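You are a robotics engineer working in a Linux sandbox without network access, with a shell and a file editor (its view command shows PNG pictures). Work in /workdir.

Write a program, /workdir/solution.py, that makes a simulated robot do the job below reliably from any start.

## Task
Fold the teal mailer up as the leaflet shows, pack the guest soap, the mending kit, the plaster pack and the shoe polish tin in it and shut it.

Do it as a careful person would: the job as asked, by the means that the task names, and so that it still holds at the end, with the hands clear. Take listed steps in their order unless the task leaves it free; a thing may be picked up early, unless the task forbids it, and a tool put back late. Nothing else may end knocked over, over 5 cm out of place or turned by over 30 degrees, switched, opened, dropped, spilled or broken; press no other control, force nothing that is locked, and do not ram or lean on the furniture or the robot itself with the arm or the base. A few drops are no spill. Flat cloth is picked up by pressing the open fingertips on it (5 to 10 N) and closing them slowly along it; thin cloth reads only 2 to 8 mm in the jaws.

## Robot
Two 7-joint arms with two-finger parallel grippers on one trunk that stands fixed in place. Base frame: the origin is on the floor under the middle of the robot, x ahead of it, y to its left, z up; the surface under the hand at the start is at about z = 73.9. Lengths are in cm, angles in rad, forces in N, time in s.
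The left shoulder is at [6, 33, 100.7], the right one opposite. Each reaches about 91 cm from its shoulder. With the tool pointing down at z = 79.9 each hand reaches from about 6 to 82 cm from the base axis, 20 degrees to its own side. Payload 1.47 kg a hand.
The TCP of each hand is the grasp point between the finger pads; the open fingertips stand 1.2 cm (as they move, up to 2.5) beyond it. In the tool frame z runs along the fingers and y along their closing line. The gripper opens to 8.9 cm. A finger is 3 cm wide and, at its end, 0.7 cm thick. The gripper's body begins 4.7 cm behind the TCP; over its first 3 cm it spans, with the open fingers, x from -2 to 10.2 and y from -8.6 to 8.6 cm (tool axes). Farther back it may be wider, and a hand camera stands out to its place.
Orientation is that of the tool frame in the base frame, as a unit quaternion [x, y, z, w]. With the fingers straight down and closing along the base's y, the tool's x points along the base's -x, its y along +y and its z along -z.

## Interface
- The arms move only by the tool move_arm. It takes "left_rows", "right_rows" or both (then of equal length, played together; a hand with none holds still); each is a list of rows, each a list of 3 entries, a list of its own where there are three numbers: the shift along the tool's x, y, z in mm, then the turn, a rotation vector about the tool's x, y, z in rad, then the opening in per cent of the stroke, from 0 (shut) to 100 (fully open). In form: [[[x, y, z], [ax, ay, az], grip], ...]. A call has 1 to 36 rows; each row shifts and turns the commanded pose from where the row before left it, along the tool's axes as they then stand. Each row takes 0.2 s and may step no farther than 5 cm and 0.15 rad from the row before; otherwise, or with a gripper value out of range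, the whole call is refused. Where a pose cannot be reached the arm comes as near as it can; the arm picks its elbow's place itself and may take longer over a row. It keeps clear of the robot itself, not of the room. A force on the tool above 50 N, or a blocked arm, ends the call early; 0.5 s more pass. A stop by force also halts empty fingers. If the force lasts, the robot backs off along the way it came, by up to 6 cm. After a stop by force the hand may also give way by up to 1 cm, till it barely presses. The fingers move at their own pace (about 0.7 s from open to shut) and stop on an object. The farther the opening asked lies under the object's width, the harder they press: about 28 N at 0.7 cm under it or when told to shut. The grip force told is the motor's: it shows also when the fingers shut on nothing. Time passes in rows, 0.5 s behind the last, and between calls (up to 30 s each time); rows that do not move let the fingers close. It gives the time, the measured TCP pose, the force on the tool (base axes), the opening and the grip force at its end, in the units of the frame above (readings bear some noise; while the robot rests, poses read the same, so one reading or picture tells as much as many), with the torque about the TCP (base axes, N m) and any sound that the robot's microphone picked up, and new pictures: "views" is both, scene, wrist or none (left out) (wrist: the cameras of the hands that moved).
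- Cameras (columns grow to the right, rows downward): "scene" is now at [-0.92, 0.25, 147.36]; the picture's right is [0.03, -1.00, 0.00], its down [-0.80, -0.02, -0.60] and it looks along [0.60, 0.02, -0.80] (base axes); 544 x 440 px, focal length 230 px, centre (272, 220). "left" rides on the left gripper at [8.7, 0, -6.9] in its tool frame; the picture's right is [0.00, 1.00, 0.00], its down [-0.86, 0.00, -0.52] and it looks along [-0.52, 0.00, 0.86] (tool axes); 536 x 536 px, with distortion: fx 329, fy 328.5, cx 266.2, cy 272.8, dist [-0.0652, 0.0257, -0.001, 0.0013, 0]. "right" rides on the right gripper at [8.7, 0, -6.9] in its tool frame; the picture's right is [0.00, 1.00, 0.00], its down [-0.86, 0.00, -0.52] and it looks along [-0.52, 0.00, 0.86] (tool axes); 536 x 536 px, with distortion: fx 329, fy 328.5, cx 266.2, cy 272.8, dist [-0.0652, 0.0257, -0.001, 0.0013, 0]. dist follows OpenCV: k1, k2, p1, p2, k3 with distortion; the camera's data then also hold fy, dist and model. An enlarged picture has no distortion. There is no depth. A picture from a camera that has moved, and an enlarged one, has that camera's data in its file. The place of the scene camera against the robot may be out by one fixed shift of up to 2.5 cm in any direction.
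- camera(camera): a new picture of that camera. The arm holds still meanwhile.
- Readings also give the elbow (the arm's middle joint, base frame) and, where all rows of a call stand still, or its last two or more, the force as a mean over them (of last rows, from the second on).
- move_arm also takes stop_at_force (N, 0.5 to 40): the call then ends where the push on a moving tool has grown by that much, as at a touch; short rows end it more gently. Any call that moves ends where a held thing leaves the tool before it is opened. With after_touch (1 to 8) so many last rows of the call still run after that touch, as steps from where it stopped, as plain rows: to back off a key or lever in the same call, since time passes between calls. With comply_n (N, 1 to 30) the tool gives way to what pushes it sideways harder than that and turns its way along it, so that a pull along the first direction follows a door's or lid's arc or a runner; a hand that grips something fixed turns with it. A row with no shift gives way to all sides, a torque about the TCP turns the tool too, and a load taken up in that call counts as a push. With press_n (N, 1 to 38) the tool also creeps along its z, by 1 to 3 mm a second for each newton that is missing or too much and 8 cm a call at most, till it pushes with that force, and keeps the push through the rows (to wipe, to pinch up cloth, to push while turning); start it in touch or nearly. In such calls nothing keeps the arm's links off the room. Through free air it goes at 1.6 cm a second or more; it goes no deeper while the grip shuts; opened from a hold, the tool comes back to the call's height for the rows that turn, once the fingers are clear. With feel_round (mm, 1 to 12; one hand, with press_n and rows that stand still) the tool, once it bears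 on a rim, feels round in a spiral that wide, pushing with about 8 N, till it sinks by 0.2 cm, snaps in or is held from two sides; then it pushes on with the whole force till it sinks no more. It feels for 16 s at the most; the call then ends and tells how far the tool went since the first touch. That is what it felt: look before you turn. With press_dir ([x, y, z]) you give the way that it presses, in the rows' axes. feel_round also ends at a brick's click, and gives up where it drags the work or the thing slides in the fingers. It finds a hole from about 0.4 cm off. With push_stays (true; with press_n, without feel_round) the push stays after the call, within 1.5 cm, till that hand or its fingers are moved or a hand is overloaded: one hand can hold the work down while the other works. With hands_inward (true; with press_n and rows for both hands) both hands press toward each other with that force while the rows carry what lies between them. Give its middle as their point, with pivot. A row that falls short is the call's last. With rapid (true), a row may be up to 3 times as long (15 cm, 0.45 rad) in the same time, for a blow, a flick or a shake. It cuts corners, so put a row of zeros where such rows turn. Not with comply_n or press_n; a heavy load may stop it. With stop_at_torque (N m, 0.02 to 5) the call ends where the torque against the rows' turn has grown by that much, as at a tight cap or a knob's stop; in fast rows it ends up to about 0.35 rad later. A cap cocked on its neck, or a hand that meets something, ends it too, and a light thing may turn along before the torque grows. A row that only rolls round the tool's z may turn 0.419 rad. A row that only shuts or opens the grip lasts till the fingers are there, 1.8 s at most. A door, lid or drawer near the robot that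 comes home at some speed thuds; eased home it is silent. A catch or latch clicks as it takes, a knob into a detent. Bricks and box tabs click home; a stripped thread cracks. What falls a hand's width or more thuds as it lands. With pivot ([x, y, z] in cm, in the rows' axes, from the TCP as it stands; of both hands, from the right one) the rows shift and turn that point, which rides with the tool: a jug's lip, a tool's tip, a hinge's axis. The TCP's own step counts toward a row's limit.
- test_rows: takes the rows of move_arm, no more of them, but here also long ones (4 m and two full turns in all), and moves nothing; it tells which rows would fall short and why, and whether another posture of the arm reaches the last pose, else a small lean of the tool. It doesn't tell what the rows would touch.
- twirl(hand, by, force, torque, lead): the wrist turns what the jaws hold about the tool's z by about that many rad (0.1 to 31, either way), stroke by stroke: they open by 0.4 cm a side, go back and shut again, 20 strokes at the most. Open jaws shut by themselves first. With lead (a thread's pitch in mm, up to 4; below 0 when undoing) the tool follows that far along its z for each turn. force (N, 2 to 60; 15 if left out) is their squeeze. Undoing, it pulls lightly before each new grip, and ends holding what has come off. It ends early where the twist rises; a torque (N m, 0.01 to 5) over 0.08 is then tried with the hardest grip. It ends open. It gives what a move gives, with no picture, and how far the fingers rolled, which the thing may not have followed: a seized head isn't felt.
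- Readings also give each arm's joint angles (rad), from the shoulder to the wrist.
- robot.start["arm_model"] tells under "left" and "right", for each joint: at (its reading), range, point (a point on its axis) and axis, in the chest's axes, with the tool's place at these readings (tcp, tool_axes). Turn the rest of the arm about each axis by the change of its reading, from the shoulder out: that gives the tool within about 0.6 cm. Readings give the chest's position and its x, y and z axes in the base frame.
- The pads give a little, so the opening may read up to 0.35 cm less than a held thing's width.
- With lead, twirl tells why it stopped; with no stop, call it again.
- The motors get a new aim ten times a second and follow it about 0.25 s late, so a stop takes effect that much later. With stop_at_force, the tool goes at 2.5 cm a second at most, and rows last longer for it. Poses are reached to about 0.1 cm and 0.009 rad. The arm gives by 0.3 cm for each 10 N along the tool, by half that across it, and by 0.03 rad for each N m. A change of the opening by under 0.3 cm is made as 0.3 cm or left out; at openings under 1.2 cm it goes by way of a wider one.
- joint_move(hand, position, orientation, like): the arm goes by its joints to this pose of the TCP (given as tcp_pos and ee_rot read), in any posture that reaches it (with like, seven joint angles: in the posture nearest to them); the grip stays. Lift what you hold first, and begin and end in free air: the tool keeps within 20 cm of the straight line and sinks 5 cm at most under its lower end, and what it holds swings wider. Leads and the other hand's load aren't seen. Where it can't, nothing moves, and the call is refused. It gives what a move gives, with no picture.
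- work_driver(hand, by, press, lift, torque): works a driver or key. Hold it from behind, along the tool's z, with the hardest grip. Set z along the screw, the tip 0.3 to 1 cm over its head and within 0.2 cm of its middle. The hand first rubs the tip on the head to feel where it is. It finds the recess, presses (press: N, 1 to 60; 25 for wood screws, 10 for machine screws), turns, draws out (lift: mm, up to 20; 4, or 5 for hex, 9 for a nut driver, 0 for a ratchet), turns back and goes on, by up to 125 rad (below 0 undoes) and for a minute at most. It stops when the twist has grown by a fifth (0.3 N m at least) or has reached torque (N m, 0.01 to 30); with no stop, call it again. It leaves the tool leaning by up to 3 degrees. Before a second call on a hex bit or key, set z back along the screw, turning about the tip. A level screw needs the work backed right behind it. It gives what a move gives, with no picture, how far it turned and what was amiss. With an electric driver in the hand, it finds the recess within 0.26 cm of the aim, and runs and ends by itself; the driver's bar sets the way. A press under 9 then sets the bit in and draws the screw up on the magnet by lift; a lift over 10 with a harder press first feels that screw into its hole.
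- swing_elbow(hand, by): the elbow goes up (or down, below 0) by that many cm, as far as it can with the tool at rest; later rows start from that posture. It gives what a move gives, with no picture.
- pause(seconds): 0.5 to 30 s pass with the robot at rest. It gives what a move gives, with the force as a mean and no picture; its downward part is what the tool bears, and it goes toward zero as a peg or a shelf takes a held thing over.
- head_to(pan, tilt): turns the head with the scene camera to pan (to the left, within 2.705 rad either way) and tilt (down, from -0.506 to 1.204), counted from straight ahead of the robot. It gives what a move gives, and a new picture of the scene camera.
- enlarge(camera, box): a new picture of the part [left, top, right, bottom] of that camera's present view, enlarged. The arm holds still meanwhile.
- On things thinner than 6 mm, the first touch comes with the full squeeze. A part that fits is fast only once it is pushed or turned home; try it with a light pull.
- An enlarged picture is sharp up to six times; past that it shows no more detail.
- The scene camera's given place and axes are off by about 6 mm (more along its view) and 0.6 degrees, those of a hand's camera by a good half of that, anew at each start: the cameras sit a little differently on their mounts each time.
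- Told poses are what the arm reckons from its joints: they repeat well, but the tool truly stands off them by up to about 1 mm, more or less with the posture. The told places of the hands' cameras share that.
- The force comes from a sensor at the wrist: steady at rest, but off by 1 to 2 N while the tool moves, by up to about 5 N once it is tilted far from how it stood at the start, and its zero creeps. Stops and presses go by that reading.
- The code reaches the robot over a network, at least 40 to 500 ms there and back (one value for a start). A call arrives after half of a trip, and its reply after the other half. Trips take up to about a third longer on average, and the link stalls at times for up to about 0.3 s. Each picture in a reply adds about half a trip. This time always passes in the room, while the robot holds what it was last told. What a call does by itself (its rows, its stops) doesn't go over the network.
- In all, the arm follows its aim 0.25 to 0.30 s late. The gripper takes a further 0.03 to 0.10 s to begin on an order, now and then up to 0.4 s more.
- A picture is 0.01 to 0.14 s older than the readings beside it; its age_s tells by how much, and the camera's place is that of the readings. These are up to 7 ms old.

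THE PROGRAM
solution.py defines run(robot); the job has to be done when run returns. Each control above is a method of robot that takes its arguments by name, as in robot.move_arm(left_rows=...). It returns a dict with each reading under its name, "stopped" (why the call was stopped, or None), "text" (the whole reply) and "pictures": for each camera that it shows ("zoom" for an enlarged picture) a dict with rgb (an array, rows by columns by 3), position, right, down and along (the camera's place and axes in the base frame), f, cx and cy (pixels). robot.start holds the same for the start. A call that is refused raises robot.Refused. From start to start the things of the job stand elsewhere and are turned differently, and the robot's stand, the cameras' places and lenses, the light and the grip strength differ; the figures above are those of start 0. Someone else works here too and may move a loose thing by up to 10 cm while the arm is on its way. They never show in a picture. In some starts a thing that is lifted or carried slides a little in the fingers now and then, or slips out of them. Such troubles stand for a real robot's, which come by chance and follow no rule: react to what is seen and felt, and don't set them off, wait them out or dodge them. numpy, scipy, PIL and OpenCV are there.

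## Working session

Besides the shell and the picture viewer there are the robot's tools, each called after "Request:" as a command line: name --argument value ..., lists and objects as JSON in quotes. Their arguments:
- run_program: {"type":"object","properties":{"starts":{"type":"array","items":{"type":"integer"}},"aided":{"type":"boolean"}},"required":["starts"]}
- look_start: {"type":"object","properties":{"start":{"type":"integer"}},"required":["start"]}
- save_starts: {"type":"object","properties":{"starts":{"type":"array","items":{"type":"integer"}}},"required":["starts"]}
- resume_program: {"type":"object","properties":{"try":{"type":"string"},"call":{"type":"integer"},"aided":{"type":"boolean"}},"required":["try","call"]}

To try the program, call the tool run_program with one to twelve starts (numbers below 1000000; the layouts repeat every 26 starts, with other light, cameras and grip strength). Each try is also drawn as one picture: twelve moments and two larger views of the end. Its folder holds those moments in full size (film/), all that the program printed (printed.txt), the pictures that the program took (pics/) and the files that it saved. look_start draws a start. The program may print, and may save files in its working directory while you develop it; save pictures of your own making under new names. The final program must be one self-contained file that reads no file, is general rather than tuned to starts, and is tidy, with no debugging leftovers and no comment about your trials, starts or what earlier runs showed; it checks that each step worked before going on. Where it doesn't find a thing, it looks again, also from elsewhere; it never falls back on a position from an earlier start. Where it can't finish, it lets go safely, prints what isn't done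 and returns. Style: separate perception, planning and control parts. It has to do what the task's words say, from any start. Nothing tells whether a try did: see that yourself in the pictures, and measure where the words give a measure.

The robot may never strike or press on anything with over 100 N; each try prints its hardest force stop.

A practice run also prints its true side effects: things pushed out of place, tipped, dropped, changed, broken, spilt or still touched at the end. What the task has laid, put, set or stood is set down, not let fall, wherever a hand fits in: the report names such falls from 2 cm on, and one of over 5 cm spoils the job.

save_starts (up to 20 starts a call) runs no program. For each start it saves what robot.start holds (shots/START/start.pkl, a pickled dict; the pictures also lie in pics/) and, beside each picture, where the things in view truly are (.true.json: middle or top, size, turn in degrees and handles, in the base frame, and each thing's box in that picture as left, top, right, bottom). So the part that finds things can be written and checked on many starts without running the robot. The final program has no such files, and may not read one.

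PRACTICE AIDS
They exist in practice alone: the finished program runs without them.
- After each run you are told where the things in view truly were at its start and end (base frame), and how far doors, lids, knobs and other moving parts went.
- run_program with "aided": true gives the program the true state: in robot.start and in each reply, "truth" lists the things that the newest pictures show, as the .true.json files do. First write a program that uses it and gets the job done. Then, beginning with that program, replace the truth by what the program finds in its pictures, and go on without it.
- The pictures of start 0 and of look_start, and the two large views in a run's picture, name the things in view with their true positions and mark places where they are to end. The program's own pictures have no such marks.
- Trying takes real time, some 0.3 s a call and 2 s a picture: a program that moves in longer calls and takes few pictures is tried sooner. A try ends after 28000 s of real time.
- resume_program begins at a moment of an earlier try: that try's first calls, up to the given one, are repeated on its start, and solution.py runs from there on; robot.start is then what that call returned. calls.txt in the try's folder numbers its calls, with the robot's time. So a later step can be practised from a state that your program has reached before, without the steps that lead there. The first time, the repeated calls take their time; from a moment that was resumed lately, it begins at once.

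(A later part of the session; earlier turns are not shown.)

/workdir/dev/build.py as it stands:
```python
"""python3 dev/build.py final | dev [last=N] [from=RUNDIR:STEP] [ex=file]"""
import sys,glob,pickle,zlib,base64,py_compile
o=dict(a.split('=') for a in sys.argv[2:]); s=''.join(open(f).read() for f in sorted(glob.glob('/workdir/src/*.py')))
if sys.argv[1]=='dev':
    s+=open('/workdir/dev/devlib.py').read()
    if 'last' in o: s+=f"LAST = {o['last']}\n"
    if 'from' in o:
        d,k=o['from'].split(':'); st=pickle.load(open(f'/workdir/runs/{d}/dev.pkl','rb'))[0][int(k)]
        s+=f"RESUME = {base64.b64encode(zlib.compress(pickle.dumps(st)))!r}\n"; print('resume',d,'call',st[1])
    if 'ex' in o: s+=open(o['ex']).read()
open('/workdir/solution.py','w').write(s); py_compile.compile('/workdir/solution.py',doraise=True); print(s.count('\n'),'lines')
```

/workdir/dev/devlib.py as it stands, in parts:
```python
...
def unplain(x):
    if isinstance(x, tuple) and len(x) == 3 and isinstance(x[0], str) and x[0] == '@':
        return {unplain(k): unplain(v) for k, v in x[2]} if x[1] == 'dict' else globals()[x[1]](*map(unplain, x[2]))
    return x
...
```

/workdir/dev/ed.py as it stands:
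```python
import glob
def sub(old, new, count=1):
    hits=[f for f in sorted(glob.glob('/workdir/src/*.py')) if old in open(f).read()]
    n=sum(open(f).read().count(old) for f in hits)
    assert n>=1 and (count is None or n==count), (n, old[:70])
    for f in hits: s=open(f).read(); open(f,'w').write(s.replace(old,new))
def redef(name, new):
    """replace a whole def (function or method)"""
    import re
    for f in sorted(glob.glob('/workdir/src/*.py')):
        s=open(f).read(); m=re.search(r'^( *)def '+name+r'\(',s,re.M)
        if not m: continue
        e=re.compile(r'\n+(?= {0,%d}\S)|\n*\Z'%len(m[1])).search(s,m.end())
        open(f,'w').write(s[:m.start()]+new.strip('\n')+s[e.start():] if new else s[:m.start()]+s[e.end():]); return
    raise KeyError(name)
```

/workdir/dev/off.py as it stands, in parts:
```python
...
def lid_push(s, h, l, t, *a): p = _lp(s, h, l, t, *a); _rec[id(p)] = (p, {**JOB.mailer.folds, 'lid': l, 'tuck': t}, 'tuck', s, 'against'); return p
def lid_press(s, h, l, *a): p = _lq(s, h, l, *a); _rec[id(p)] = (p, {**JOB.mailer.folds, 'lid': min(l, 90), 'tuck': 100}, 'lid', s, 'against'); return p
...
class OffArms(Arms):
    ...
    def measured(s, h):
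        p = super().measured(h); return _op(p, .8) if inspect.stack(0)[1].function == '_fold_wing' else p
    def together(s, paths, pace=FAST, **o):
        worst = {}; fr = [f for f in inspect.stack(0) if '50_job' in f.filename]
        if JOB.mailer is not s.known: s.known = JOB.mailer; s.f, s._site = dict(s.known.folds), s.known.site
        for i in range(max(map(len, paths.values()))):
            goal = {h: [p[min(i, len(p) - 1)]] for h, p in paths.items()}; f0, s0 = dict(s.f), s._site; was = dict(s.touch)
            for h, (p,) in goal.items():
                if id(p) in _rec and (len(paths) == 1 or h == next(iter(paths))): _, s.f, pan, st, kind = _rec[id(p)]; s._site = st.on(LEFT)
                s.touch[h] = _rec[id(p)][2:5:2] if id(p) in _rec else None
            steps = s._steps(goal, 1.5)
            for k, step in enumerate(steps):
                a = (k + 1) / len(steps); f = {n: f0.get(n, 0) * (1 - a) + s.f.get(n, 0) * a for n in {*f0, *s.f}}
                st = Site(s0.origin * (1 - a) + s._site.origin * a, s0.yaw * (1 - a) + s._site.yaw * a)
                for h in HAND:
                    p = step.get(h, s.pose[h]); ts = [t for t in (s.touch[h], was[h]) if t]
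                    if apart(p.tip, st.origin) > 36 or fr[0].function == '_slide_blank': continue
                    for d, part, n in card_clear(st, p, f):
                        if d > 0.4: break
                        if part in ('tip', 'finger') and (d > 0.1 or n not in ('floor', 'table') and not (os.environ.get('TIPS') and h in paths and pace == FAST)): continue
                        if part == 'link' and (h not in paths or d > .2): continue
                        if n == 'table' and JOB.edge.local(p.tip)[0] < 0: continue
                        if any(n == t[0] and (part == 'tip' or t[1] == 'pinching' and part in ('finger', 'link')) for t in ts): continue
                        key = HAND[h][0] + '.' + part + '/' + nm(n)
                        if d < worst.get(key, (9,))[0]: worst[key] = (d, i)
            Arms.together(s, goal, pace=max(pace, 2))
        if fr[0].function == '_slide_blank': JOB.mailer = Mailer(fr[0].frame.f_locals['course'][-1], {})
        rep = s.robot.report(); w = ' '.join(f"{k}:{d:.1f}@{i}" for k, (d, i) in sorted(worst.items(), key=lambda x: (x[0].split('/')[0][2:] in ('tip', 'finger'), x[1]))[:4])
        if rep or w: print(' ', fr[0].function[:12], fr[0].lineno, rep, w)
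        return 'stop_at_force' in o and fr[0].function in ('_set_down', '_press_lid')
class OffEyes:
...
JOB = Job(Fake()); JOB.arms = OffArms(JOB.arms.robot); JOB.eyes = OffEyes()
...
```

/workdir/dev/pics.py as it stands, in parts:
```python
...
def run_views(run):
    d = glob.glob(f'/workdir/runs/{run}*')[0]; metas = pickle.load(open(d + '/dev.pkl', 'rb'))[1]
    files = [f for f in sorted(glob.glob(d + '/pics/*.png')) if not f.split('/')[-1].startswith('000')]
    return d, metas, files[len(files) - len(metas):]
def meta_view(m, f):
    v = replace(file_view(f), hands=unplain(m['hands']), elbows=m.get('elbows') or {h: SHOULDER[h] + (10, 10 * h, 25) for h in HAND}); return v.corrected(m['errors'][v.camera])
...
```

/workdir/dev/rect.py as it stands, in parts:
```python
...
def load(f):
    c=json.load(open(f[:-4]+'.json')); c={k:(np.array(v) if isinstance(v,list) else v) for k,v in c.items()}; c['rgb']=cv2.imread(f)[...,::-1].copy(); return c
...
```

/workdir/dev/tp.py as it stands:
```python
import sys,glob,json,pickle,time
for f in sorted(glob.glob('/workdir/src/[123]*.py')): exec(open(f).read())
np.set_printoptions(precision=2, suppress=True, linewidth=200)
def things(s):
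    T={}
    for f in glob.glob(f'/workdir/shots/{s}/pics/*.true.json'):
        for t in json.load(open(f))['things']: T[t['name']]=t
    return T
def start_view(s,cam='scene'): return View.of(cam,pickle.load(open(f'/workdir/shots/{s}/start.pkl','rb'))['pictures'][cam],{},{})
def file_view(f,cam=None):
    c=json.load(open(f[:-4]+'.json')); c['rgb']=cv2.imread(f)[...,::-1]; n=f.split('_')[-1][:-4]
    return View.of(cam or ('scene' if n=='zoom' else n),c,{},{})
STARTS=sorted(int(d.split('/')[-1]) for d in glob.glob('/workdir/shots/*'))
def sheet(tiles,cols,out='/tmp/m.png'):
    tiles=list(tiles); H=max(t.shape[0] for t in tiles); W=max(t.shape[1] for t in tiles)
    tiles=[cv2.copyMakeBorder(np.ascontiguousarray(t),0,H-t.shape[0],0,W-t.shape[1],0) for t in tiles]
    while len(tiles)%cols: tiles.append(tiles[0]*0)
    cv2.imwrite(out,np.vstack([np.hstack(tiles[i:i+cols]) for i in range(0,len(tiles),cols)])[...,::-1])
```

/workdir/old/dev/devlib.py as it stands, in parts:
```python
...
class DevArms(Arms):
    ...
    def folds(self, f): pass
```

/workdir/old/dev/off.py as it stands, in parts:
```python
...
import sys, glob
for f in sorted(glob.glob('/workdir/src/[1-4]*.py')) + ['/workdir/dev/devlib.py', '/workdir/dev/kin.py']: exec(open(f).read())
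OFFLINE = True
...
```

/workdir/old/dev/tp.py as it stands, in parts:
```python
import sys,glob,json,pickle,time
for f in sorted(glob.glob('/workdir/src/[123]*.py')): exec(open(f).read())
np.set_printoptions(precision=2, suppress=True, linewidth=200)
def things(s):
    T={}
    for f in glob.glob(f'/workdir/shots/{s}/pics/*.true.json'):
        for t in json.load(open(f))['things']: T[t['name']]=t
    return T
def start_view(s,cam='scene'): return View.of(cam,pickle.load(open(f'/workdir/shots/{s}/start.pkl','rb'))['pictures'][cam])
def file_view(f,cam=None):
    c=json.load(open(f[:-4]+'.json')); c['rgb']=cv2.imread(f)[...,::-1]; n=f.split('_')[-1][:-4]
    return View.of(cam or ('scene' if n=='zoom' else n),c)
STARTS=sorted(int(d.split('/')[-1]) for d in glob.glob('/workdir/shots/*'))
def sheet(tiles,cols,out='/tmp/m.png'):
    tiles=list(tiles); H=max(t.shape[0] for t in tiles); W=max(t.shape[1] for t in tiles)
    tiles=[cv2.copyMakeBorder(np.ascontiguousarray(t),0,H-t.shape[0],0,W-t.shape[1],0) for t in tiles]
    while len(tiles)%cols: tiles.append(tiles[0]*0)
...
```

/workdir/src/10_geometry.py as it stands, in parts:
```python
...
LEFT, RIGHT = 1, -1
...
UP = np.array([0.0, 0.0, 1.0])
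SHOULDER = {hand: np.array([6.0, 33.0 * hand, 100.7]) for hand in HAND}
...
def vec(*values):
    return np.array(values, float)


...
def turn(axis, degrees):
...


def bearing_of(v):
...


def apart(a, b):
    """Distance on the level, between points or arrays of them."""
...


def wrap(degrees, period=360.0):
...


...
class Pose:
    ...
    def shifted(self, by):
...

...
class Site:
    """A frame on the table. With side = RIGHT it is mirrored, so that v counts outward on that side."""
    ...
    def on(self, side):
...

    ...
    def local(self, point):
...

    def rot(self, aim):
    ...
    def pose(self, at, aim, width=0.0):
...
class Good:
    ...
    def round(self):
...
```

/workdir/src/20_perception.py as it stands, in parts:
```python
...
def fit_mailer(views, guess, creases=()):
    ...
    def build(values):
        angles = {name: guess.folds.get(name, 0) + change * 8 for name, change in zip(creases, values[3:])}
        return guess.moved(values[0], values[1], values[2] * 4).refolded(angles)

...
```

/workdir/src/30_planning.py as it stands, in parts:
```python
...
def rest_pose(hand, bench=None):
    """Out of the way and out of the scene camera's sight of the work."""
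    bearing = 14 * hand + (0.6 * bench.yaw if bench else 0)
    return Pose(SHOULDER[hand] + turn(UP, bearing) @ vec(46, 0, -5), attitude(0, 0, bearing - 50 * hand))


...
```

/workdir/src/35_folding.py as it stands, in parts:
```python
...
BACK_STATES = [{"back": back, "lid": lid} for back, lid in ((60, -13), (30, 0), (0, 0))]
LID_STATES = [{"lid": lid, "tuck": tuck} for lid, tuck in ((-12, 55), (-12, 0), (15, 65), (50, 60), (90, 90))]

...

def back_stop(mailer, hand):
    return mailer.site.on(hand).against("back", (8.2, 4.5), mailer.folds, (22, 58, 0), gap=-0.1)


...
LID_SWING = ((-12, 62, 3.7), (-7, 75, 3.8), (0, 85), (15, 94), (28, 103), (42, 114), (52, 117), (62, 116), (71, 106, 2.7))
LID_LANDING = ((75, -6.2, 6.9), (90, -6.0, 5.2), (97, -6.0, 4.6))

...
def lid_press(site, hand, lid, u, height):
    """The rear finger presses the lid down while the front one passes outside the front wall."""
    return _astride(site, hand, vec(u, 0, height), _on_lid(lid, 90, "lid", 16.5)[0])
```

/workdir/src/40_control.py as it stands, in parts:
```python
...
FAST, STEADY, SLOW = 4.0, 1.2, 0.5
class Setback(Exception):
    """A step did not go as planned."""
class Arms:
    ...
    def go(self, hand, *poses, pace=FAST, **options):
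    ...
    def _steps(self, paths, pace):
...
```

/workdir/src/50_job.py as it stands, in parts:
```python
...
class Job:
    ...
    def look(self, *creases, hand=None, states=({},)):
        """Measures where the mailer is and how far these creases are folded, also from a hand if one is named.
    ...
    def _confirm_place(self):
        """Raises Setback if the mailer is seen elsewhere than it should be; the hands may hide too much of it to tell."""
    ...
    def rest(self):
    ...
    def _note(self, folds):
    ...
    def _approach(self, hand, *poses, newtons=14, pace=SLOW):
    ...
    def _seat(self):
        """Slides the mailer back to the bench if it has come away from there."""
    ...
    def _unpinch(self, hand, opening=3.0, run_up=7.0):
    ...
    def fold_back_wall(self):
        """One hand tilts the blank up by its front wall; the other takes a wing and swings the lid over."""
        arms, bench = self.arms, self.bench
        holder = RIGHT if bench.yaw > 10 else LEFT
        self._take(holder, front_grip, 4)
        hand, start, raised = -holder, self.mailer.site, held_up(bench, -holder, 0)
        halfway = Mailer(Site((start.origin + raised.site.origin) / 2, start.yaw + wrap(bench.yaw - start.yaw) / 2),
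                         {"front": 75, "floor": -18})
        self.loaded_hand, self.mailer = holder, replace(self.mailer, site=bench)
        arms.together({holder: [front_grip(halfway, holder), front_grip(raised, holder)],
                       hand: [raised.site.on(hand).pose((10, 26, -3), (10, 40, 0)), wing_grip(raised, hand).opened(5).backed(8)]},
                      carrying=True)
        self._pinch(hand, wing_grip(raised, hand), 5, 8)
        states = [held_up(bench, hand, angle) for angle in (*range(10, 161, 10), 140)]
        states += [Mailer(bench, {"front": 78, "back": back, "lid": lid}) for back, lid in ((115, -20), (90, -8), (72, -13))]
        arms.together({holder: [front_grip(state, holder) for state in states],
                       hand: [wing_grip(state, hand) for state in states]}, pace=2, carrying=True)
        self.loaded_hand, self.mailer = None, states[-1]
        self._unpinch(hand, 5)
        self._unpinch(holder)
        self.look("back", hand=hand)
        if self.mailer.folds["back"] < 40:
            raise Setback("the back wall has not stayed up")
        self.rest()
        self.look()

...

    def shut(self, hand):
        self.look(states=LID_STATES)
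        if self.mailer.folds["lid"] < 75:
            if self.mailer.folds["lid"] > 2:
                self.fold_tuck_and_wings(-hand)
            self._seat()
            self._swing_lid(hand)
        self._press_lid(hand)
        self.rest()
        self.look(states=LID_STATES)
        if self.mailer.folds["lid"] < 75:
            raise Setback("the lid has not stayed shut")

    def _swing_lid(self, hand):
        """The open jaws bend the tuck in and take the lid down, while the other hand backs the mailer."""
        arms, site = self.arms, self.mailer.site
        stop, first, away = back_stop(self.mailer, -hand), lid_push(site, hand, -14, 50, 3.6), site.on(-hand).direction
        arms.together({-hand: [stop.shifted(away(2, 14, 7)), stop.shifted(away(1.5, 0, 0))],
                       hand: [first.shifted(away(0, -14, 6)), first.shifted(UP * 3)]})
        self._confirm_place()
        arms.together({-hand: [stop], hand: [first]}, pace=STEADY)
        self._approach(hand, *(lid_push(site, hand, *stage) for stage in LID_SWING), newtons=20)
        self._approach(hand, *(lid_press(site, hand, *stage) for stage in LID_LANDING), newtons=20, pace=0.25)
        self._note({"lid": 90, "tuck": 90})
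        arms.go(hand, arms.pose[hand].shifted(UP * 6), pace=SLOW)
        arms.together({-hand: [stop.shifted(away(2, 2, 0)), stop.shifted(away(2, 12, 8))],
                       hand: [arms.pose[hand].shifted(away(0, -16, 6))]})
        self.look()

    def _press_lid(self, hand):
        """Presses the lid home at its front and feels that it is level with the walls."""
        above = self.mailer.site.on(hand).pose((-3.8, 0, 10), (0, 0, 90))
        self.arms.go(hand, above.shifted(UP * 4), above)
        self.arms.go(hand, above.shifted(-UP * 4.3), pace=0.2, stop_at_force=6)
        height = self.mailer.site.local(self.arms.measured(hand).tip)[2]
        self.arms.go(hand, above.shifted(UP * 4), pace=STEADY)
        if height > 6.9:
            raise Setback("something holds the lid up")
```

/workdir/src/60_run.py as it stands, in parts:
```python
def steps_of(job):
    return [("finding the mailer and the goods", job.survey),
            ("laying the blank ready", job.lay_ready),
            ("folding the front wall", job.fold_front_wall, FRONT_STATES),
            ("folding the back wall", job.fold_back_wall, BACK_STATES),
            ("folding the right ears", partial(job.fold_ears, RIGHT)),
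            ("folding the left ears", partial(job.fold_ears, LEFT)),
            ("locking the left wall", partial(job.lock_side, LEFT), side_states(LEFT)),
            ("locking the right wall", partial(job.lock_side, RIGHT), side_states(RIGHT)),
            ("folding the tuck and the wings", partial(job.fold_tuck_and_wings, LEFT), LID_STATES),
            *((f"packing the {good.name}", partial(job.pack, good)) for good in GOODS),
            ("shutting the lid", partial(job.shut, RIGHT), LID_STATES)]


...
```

```bash
cd /workdir && python3 - <<'E'
exec(open('dev/ed.py').read())
sub('''{name: guess.folds.get(name, 0) + change * 8 for name, change in zip(creases, values[3:])}''',
    '''{name: np.clip(guess.folds.get(name, 0) + 8 * change, -25, 110) for name, change in zip(creases, values[3:])}''')
sub('''            row = re.search(r"in row (\\d+)", text)
            if "left the tool" not in text or (carrying and not all(map(self.holds, paths))):
                raise Setback(self.reply["stopped"] or "a pose is out of reach")
            # Card that gives way between the jaws reads as a lost grip: go on from where the call ended.
            steps = [{**wanted, **step} for step in steps[min(int(row[1]) if row else 36, len(steps)) - 1:]]
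            steps[:1] = self._steps({hand: [pose] for hand, pose in steps[0].items()}, pace)
''','''            done = min(36, len(steps))
            if "left the tool" in text and (not carrying or all(map(self.holds, paths))):
                # Card that gives way between the jaws reads as a lost grip: go on from where the call ended.
                done = min([done, *map(int, re.findall(r"stopped in row (\\d+)", text))]) - 1
            elif self.reply["stopped"]:
                raise Setback(self.reply["stopped"])
            elif any(np.linalg.norm(pose.tip - self.pose[hand].tip) > 1 + pace for hand, pose in steps[done - 1].items()):
                raise Setback("a pose is out of reach")
            steps = [{**wanted, **step} for step in steps[done:]]
            steps[:1] = steps and self._steps({hand: [pose] for hand, pose in steps[0].items()}, pace)
''')
sub('''((-12, 55), (-12, 0), (15, 65), (50, 60), (90, 90))]''','''((-12, 55), (-12, 0), (15, 65), (50, 60), (70, 105), (90, 90))]''')
sub('''LID_LANDING = ((75, -6.2, 6.9), (90, -6.0, 5.2), (97, -6.0, 4.6))''','''LID_LANDING = ((77, -5.8, 7.2), (88, -6.2, 7.3))''')
sub('''while the front one passes outside the front wall."""''','''while the front one leaves the tuck to the front wall."""''')
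sub('''def back_stop(''','''def side_view(site, hand):
    """From here the hand's camera sees how far the lid stands open."""
    return site.on(hand).pose((0, 22, 22), (0, 30, 90), 8.0)


def back_stop(''')
redef('shut','''
    def shut(self, hand):
        if self._lid_angle(hand) < 62:
            self._swing_lid(hand)
            if self._lid_angle(hand) < 62:
                raise Setback("the tuck has not gone in")
        self._press_lid(hand)
        if self._lid_angle(hand) < 84:
            raise Setback("the lid has not stayed shut")
        self.rest()

    def _lid_angle(self, hand):
        self.arms.together({hand: [side_view(self.mailer.site, hand)], -hand: [rest_pose(-hand, self.bench)]})
        self.look(hand=hand, states=LID_STATES)
        return self.mailer.folds["lid"]
''')
redef('_swing_lid','''
    def _swing_lid(self, hand):
        """The open jaws bend the tuck in and take the lid down, while the other hand backs the mailer."""
        arms, start = self.arms, self.mailer.folds["lid"] - 2
        if start < 3:
            self._seat()
        site, away = self.mailer.site, self.mailer.site.on(-hand).direction
        stop, first = back_stop(self.mailer, -hand), lid_push(site, hand, start, 50, 3.6)
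        arms.together({-hand: [stop.shifted(away(2, 14, 7)), stop.shifted(away(1.5, 0, 0))],
                       hand: [first.shifted(away(0, -14, 6)), first.shifted(UP * 3)]})
        self._confirm_place()
        arms.together({-hand: [stop], hand: [first]}, pace=STEADY)
        self._approach(hand, *(lid_push(site, hand, max(lid, start), *tuck) for lid, *tuck in LID_SWING), newtons=22)
        arms.go(hand, *(lid_press(site, hand, *stage) for stage in LID_LANDING), pace=0.25, stop_at_force=15)
        self._note({"lid": 75, "tuck": 100})
        self._unpinch(hand, 7.5, 6)
        arms.go(-hand, stop.shifted(away(2, 2, 0)), stop.shifted(away(2, 12, 8)))
''')
redef('_press_lid','''
    def _press_lid(self, hand):
        """Presses the lid home at its front and feels that it is level with the walls."""
        above = self.mailer.site.on(hand).pose((-3.2, 0, 12.5), (0, 0, 90))
        self.arms.go(hand, above.shifted(UP * 3), above)
        self._confirm_place()
        self.arms.go(hand, above.shifted(-UP * 6.7), pace=0.2, stop_at_force=13)
        height = self.mailer.site.local(self.arms.measured(hand).tip)[2]
        self.arms.go(hand, above.shifted(UP * 3), pace=STEADY)
        if height > 6.9:
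            raise Setback("something holds the lid up")
''')
s=open('dev/devlib.py').read(); open('dev/devlib.py','w').write(s.replace('l[:110]','l[:300].replace("out of reach, approached as far as the arm can","OOR").replace("the force on the tool changed by as much as was asked","TOUCH")'))
E
sed -n 50,85p dev/off.py
```

```text
        if fr[0].function == '_slide_blank': JOB.mailer = Mailer(fr[0].frame.f_locals['course'][-1], {})
        rep = s.robot.report(); w = ' '.join(f"{k}:{d:.1f}@{i}" for k, (d, i) in sorted(worst.items(), key=lambda x: (x[0].split('/')[0][2:] in ('tip', 'finger'), x[1]))[:4])
        if rep or w: print(' ', fr[0].function[:12], fr[0].lineno, rep, w)
        return 'stop_at_force' in o and fr[0].function in ('_set_down', '_press_lid')
class OffEyes:
    wood = None
    def __getattr__(s, n): return lambda *a, **k: None
LASTP = {}
class Keep(dict):
    def pop(s, k, *a): LASTP[k] = s[k]; return dict.pop(s, k)
def find_good(view, wood, edge, good, *a, **k): return [LASTP[good]]
def flap_angle(*a): return 90
JOB = Job(Fake()); JOB.arms = OffArms(JOB.arms.robot); JOB.eyes = OffEyes()
for n in dir(Job):
    if n == 'look' or n.startswith('_confirm') or n.startswith('_measure'): setattr(JOB, n, lambda *a, **k: None)
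JOB.edge = Site(vec(ARGS[0], 0, 74), ARGS[1]); JOB.bench = work_bench(JOB.edge); JOB.mailer = Mailer(brink(JOB.edge, JOB.bench), {})
T = things(int(os.environ.get('START', 0))); JOB.places = Keep({g: Place(vec(*T[g.name]['centre'][:2], 74), T[g.name]['yaw']) for g in GOODS})
if 'START' in os.environ: JOB.mailer = Mailer(Site(vec(*T['teal mailer']['centre'][:2], 74), wrap(T['teal mailer']['yaw'] + 90)), {})
_p = Plan(JOB.mailer.site.point(4, 0, 0), 80, .5); _l = JOB.edge.local(_p.points()) - (0, JOB.edge.local(_p.middle)[1], 0)
JOB.room = Room(_p, np.minimum(62 - abs(_l[..., 1]), 46 - _l[..., 0])); print('bench', JOB.bench.origin, JOB.bench.yaw)
first, last = (int(ARGS[2]), int(ARGS[3])) if len(ARGS) > 2 else (1, 99)
JOB.rest(); _tg = OffArms.together
for i, (name, step, *_) in enumerate(steps_of(JOB)):
    if i == 0 or i > last: continue
    if i < first:
        OffArms.together = lambda s, *a, **k: 'stop_at_force' in k and inspect.stack(0)[2].function == '_set_down'
        if i > 1: step()
        continue
    OffArms.together = _tg; print(i, name, f'{JOB.arms.robot.time:.0f}s'); step()
print(f'{JOB.arms.robot.time:.0f}s')
```

```bash
cd /workdir && sed -i "s/^JOB.edge = Site/_pl = JOB._press_lid; JOB._press_lid = lambda h: (_pl(h), JOB._note({'lid': 90, 'tuck': 90}))\nJOB.edge = Site/" dev/off.py && for a in "38 0" "31 0" "46 0" "52 -41"; do python3 dev/off.py $a 13 13 2>&1 | tail -9 | cut -c1-130; done; python3 dev/build.py dev
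```

```text
bench [52.  0. 74.] 0.0
Traceback (most recent call last):
  File "/workdir/dev/off.py", line 77, in <module>
    if i > 1: step()
              ~~~~^^
  File "/workdir/src/50_job.py", line 532, in pack
    raise Setback(f"the {good.name} does not go into the mailer")
Setback: the guest soap does not go into the mailer
bench [49.  0. 74.] 0.0
Traceback (most recent call last):
  File "/workdir/dev/off.py", line 77, in <module>
    if i > 1: step()
              ~~~~^^
  File "/workdir/src/50_job.py", line 532, in pack
    raise Setback(f"the {good.name} does not go into the mailer")
Setback: the guest soap does not go into the mailer
bench [53.  0. 74.] 0.0
Traceback (most recent call last):
  File "/workdir/dev/off.py", line 77, in <module>
    if i > 1: step()
              ~~~~^^
  File "/workdir/src/50_job.py", line 532, in pack
    raise Setback(f"the {good.name} does not go into the mailer")
Setback: the guest soap does not go into the mailer
bench [ 51.91 -14.88  74.  ] -22.4
Traceback (most recent call last):
  File "/workdir/dev/off.py", line 77, in <module>
    if i > 1: step()
              ~~~~^^
  File "/workdir/src/50_job.py", line 532, in pack
    raise Setback(f"the {good.name} does not go into the mailer")
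Setback: the guest soap does not go into the mailer
1945 lines
```

```bash
cd /workdir && sed -i "s/        if i > 1: step()/        if 1 < i < 9: step()/" dev/off.py && for a in "38 0" "31 0" "56 -41"; do python3 dev/off.py $a 13 13 2>&1 | tail -9 | cut -c1-130; done
```

```text
bench [52.  0. 74.] 0.0
13 shutting the lid 6s
54s
bench [49.  0. 74.] 0.0
13 shutting the lid 6s
53s
bench [ 51.68 -18.81  74.  ] -28.0
13 shutting the lid 7s
  _swing_lid 561 l[str64.7 ERR21.8 JUMP0.5] 
  _swing_lid 564 l[str64.7 ERR21.8] 
  _swing_lid 569 l[str64.7 ERR22.6] 
  _lid_angle 550 l[str64.7 ERR9.6] 
54s
```

```bash
cd /workdir && python3 - <<'E'
exec(open('dev/ed.py').read())
sub('''    def shut(self, hand):
''','''    def shut(self):
        hand = LEFT if self.bench.yaw < -10 else RIGHT
''')
sub('partial(job.shut, RIGHT)','job.shut')
E
for a in "56 -41" "50 -25" "56 41"; do python3 dev/off.py $a 13 13 2>&1 | tail -9 | cut -c1-130; done;  python3 dev/off.py 56 41 2 8 2>&1 | grep -E "ERR|^[0-9]|Setb" | cut -c1-110; python3 dev/build.py dev
```

```text
bench [ 51.68 -18.81  74.  ] -28.0
13 shutting the lid 7s
  _swing_lid 562 l[str64.9 ERR5.4] 
  _swing_lid 565 l[str64.9 ERR2.5] 
  _approach 216 l[str64.9 ERR11.4 JUMP0.5] 
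  _swing_lid 567 l[str63.0] 
  _unpinch 233 l[str64.5] 
  _lid_angle 551 l[str63.6] 
55s
bench [ 53.8  -11.44  74.  ] -16.799999999999997
13 shutting the lid 7s
  _swing_lid 562 l[str64.1] 
  _swing_lid 565 l[str63.7] 
  _approach 216 l[str63.3] 
  _unpinch 233 l[str61.0] 
54s
bench [51.68 18.81 74.  ] 28.0
13 shutting the lid 7s
  _swing_lid 562 r[str64.9 ERR5.3] 
  _swing_lid 565 r[str64.9 ERR2.4] 
  _approach 216 r[str64.9 ERR11.3 JUMP0.5] 
  _swing_lid 567 r[str63.0] 
  _unpinch 233 r[str64.5] 
  _lid_angle 551 r[str63.5] 
55s
2 folding the front wall 7s
3 folding the back wall 46s
4 folding the right ears 102s
  _fold_ear 398 r[str64.9 ERR15.8] 
  _fold_ear 402 r[str64.9 ERR7.2] 
5 folding the left ears 170s
6 locking the left wall 238s
7 locking the right wall 325s
8 folding the tuck and the wings 392s
  _fold_wing 507 r[str64.9 ERR12.7] 
  _fold_wing 508 r[str64.9 ERR15.7 JUMP0.7] r.link/wingR:0.0@12 r.body/wingR:0.2@12
  _fold_wing 512 r[str64.9 ERR10.0] 
  _fold_wing 513 r[str64.9 ERR16.4] 
  _pinch 209 r[str64.9 ERR17.0] 
516s
1946 lines
```

```bash
cd /workdir && python3 - <<'E'
exec(open('dev/tp.py').read())
print(len(STARTS))
for s in STARTS:
    T=things(s); m=T['teal mailer']; l=T.get('leaflet')
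    print(f"{s}:({m['centre'][0]:.0f},{m['centre'][1]:.0f},{wrap(m['yaw']+90):.0f})"+(f"L{wrap(l['yaw']+90):.0f}" if l else ''),end=' ')
E
python3 dev/off.py 56 -41 2 8 2>&1 | grep -E "ERR|str6[3-9]|Setb" | cut -c1-110
```

```text
32
0:(50,4,4) 1:(60,1,-23) 2:(66,-3,-171) 3:(56,-7,2) 4:(59,8,-130) 5:(50,1,7) 6:(52,1,18) 7:(51,-10,0) 8:(43,11,9) 9:(45,-31,-21) 10:(50,-9,-17) 11:(60,8,-30) 12:(58,3,-11) 13:(58,-3,-72) 14:(54,11,-20) 15:(56,-8,-22) 16:(59,0,4) 17:(55,13,16) 18:(54,-6,-26) 19:(55,2,-20) 20:(51,6,-79) 21:(56,-9,164) 22:(51,0,105) 23:(55,-5,-11) 24:(62,4,164) 25:(46,1,17) 26:(50,4,4) 35:(54,9,24) 37:(60,8,-30) 52:(50,4,4) 61:(45,-31,-21) 63:(60,8,-30)   _fold_ear 398 l[str64.9 ERR16.0] 
  _fold_ear 402 l[str64.9 ERR7.2] 
  _fold_ear 403 l[str63.0] l.link/wingL:-0.1@13 l.body/wingL:0.2@13
  _hold_walls_ 471 l[str64.9 ERR4.5] 
  _take 200 l[str64.9 ERR13.3] 
  _pinch 209 l[str64.9 ERR13.8] 
  _approach 216 l[str64.9 ERR13.9] 
  _pinch 211 l[str64.9 ERR14.0] 
  _hold_walls_ 474 l[str64.9 ERR14.6] 
  _unpinch 233 l[str64.9 ERR11.8] 
  _hold_walls_ 479 l[str64.9 ERR9.9 JUMP1.0] 
  fold_tuck_an 486 l[str64.1] 
  _take 200 l[str64.9 ERR16.5] 
  _pinch 209 l[str64.9 ERR5.3] 
  _approach 216 l[str64.9 ERR4.8] 
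  _pinch 211 l[str64.9 ERR3.3] 
  fold_tuck_an 490 l[str64.9 ERR6.5] 
  _fold_wing 507 l[str64.9 ERR10.1 JUMP0.5] 
  _fold_wing 508 l[str64.9 ERR15.7 JUMP0.5] l.link/wingL:0.0@12 l.body/wingL:0.2@12
  _fold_wing 512 l[str64.9 ERR9.9] 
  _fold_wing 513 l[str64.9 ERR16.4] 
  fold_tuck_an 500 l[str64.9 ERR18.0] 
  rest 186 l[str63.1] 
```

```bash
cd /workdir && python3 - <<'E'
exec(open('dev/pics.py').read())
for r in ('040_start9','041_start9'):
    sts=pickle.load(open(f'runs/{r}/dev.pkl','rb'))[0]; J=unplain(sts[max(sts)][2])['job']; print(J['edge'],J['bench'],J['edge'].local(np.zeros(3)))
a=cv2.imread('runs/041_start9/pics/000_scene.png')[...,::-1]
d,metas,files=run_views('040_start9'); m,f=[(m,f) for m,f in zip(metas,files) if m['step']==7 and m['camera']=='scene'][-1]
sheet([a,meta_view(m,f).rgb],2)
E
```

```text
Site(origin=array([ 31.23, -22.57,  74.51]), yaw=-30, side=1) Site(origin=array([52.71, -5.54, 74.51]), yaw=-8.399999999999999, side=1) [-38.33   3.93 -74.51]
Site(origin=array([ 36.88, -22.71,  74.48]), yaw=-39, side=1) Site(origin=array([ 51.68, -18.81,  74.48]), yaw=-28.0, side=1) [-42.95  -5.56 -74.48]
```

View /tmp/m.png

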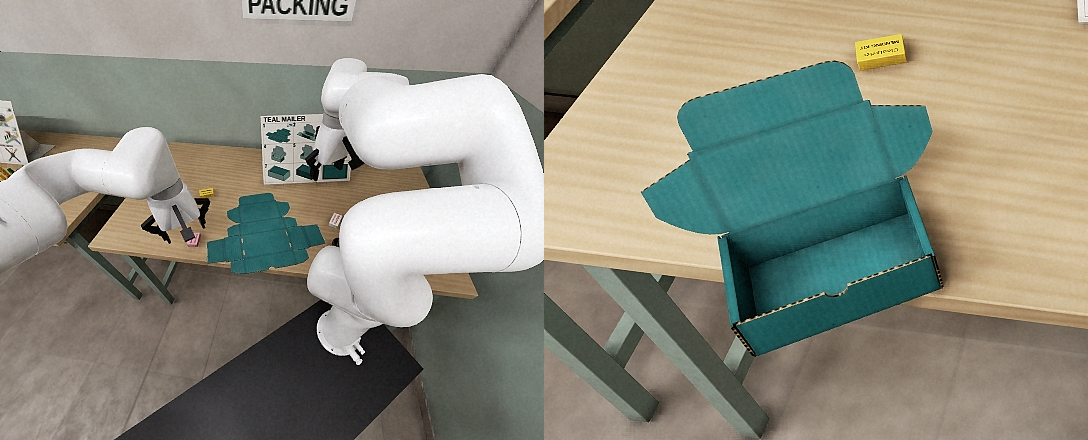

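```bash
cd /workdir && sed -n 36,49p dev/off.py | cut -c1-170; cat > /tmp/bs.py <<'E'
import sys; sys.argv=['x','38','0','99','0']
exec(open('/workdir/dev/off.py').read())
REC=[]
def rec(s,paths,**o):
    fn=[f.function for f in inspect.stack(0) if hasattr(Job,f.function)]
    for h,p in paths.items():
        for q in p:
            if not {'rest','_pick','_withdraw'}&set(fn) and apart(q.tip,JOB.bench.origin)<32: REC.append((h,fn[-1],fn[0],q))
        s.pose[h]=p[-1]
    return 'stop_at_force' in o and fn[0] in('_set_down','_press_lid')
OffArms.together=rec; JOB._set_aside=lambda *a:None
for i,(n,step,*_) in enumerate(steps_of(JOB)):
    if i==2: step(); REC.clear()
    elif i>2: step()
B=JOB.bench; H=np.array([r[0] for r in REC]); T=np.array([r[3].tcp-B.origin for r in REC]); A=np.array([r[3].rot[:,2] for r in REC]); S=np.array([SHOULDER[h] for h in H])
def st(x,y,yaw):
    R=turn(UP,yaw); a=A@R.T; w=T@R.T+(x,y,74)-24.7*a; i=S-w; p=i-a*(i*a).sum(1)[:,None]
    return np.linalg.norm(i-7.6*p/np.linalg.norm(p,axis=1)[:,None],axis=1)
for b in ((52,0,0),(49,0,0),(52.7,-5.5,-8.4),(51.7,-18.8,-28)):
    s=st(*b); print(b,round(s.min(),1),REC[s.argmin()][:3],round(s.max(),1),REC[s.argmax()][:3])
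E=Site(vec(36.88,-22.71,74),-39)
for lo,hi in ((20,63),(18,63),(16,63.5),(14,64)):
    best=max(((E.local((x,y,74))[0],x,y,yaw) for x in range(44,60) for y in range(-24,1) for yaw in range(-30,12,2) for s in [st(x,y,yaw)] if s.min()>lo and s.max()<hi),default=None)
    if best: s=st(*best[1:]); print(lo,hi,np.round(best,1),REC[s.argmin()][:3],REC[s.argmax()][:3])
pickle.dump(([r[:3] for r in REC],T,A,S),open('/tmp/rec.pkl','wb'))
E
python3 /tmp/bs.py
```

```text
                a = (k + 1) / len(steps); f = {n: f0.get(n, 0) * (1 - a) + s.f.get(n, 0) * a for n in {*f0, *s.f}}
                st = Site(s0.origin * (1 - a) + s._site.origin * a, s0.yaw * (1 - a) + s._site.yaw * a)
                for h in HAND:
                    p = step.get(h, s.pose[h]); ts = [t for t in (s.touch[h], was[h]) if t]
                    if apart(p.tip, st.origin) > 36 or fr[0].function == '_slide_blank': continue
                    for d, part, n in card_clear(st, p, f):
                        if d > 0.4: break
                        if part in ('tip', 'finger') and (d > 0.1 or n not in ('floor', 'table') and not (os.environ.get('TIPS') and h in paths and pace == FAST)): contin
                        if part == 'link' and (h not in paths or d > .2): continue
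                        if n == 'table' and JOB.edge.local(p.tip)[0] < 0: continue
                        if any(n == t[0] and (part == 'tip' or t[1] == 'pinching' and part in ('finger', 'link')) for t in ts): continue
                        key = HAND[h][0] + '.' + part + '/' + nm(n)
                        if d < worst.get(key, (9,))[0]: worst[key] = (d, i)
            Arms.together(s, goal, pace=max(pace, 2))
bench [52.  0. 74.] 0.0
6sTraceback (most recent call last):
  File "/tmp/bs.py", line 14, in <module>
    elif i>2: step()
              ~~~~^^
  File "/workdir/src/50_job.py", line 545, in shut
    self._press_lid(hand)
    ~~~~~~~~~~~~~~~^^^^^^
  File "<string>", line 65, in <lambda>
  File "/workdir/src/50_job.py", line 581, in _press_lid
    raise Setback("something holds the lid up")
Setback: something holds the lid up
```

```bash
cd /workdir && sed -i 's/^OffArms.together=rec;/OffArms.together=rec; JOB._press_lid=lambda h: JOB._note({"lid":90});/' /tmp/bs.py && python3 /tmp/bs.py 2>&1 | tail -8
```

```text
(52, 0, 0) 26.2 (1, 'pack', 'pack') 57.1 (1, 'shut', '_swing_lid')
(49, 0, 0) 23.4 (1, 'pack', 'pack') 54.2 (1, 'shut', '_swing_lid')
(52.7, -5.5, -8.4) 22.8 (-1, 'fold_ears', '_fold_ear') 63.2 (1, 'shut', '_swing_lid')
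(51.7, -18.8, -28) 14.5 (-1, 'fold_ears', '_fold_ear') 77.2 (1, 'shut', '_swing_lid')
20 63 [  9.6  53.  -18.   -2. ] (-1, 'pack', 'pack') (1, 'shut', '_swing_lid')
18 63 [  9.6  53.  -18.   -2. ] (-1, 'pack', 'pack') (1, 'shut', '_swing_lid')
16 63.5 [ 10.2  53.  -19.   -2. ] (-1, 'pack', 'pack') (1, 'pack', '_release')
14 64 [ 10.3  54.  -18.   -2. ] (-1, 'pack', 'pack') (1, 'shut', '_swing_lid')
```

```bash
cd /workdir && python3 - <<'E'
exec(open('dev/ed.py').read())
redef('work_bench','''
def work_bench(edge):
    """Where the mailer is folded: square in front of the robot if the table allows it, else as near as both arms reach."""
    wished = vec(np.clip(14 - edge.local(np.zeros(3))[0] / np.cos(np.radians(edge.yaw)), 49, 52), 0, 0)
    sites = (Site(vec(x, y, edge.origin[2]), 0.25 * y) for x in range(49, 55) for y in range(-18, 19))
    return min(sites, key=lambda site: apart(site.origin, wished) + 0.5 * abs(site.origin[0] - wished[0])
               + 5 * max(0, 7 - edge.local(site.origin)[0]))
''')
E
for a in "55.3 -39"; do START=9 python3 dev/off.py $a 2>&1 | grep -E "ERR|str6[3-9]|Setb|bench|J[0-9]:-|JUMP|arm" | cut -c1-120; done
```

```text
bench [ 54. -13.  74.] -3.25
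  pack 528 r[ SING-0.13 ERR0.2 JUMP0.7] 
  pack 535 r[ SING-0.11 JUMP0.6] 
```

```bash
cd /workdir && python3 - <<'E'
exec(open('dev/ed.py').read())
sub("hand = LEFT if self.bench.yaw < -10 else RIGHT","hand = LEFT if self.bench.yaw > 0 else RIGHT")
sub("holder = RIGHT if bench.yaw > 10 else LEFT","holder = RIGHT if self.mailer.site.yaw > 10 else LEFT")
sub("(0.6 * bench.yaw if bench else 0)","(0.8 * bearing_of(bench.origin) if bench else 0)")
E
for a in "55.3 39 2 13" "50 -25 2 13" "46 9 2 13"; do python3 dev/off.py $a 2>&1 | grep -E "ERR|str6[3-9]|Setb|bench|J[0-9]:-|JUMP|arm" | cut -c1-120; done; START=9 python3 dev/off.py 55.3 -39 2>&1 | grep -E "ERR|str6[3-9]|Setb|bench|J[0-9]:-|JUMP|arm" | cut -c1-120;  python3 dev/build.py dev
```

```text
bench [54. 13. 74.] 3.25
  fold_front_w 335 l[ SING-0.06] r[ SING0.15 JUMP0.7] 
  fold_front_w 345 l[ SING0.13] r[ SING0.14 JUMP0.6] 
bench [54. -8. 74.] -2.0
bench [53.  1. 74.] 0.25
  fold_front_w 345 r[ JUMP0.5] 
bench [ 54. -13.  74.] -3.25
  fold_front_w 335 l[ SING0.14 JUMP0.7] r[ SING-0.06] 
  fold_front_w 345 l[ SING0.14 JUMP0.6] r[ SING0.13] 
  pack 528 r[ SING-0.13 ERR0.2 JUMP0.7] 
  pack 535 r[ SING-0.11 JUMP0.6] 
1944 lines
```

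```bash
cd /workdir && sed -i 's/LEFT if self.bench.yaw > 0 else/LEFT if self.bench.yaw > 1 else/' src/50_job.py && python3 dev/build.py dev
```

```text
1944 lines
```

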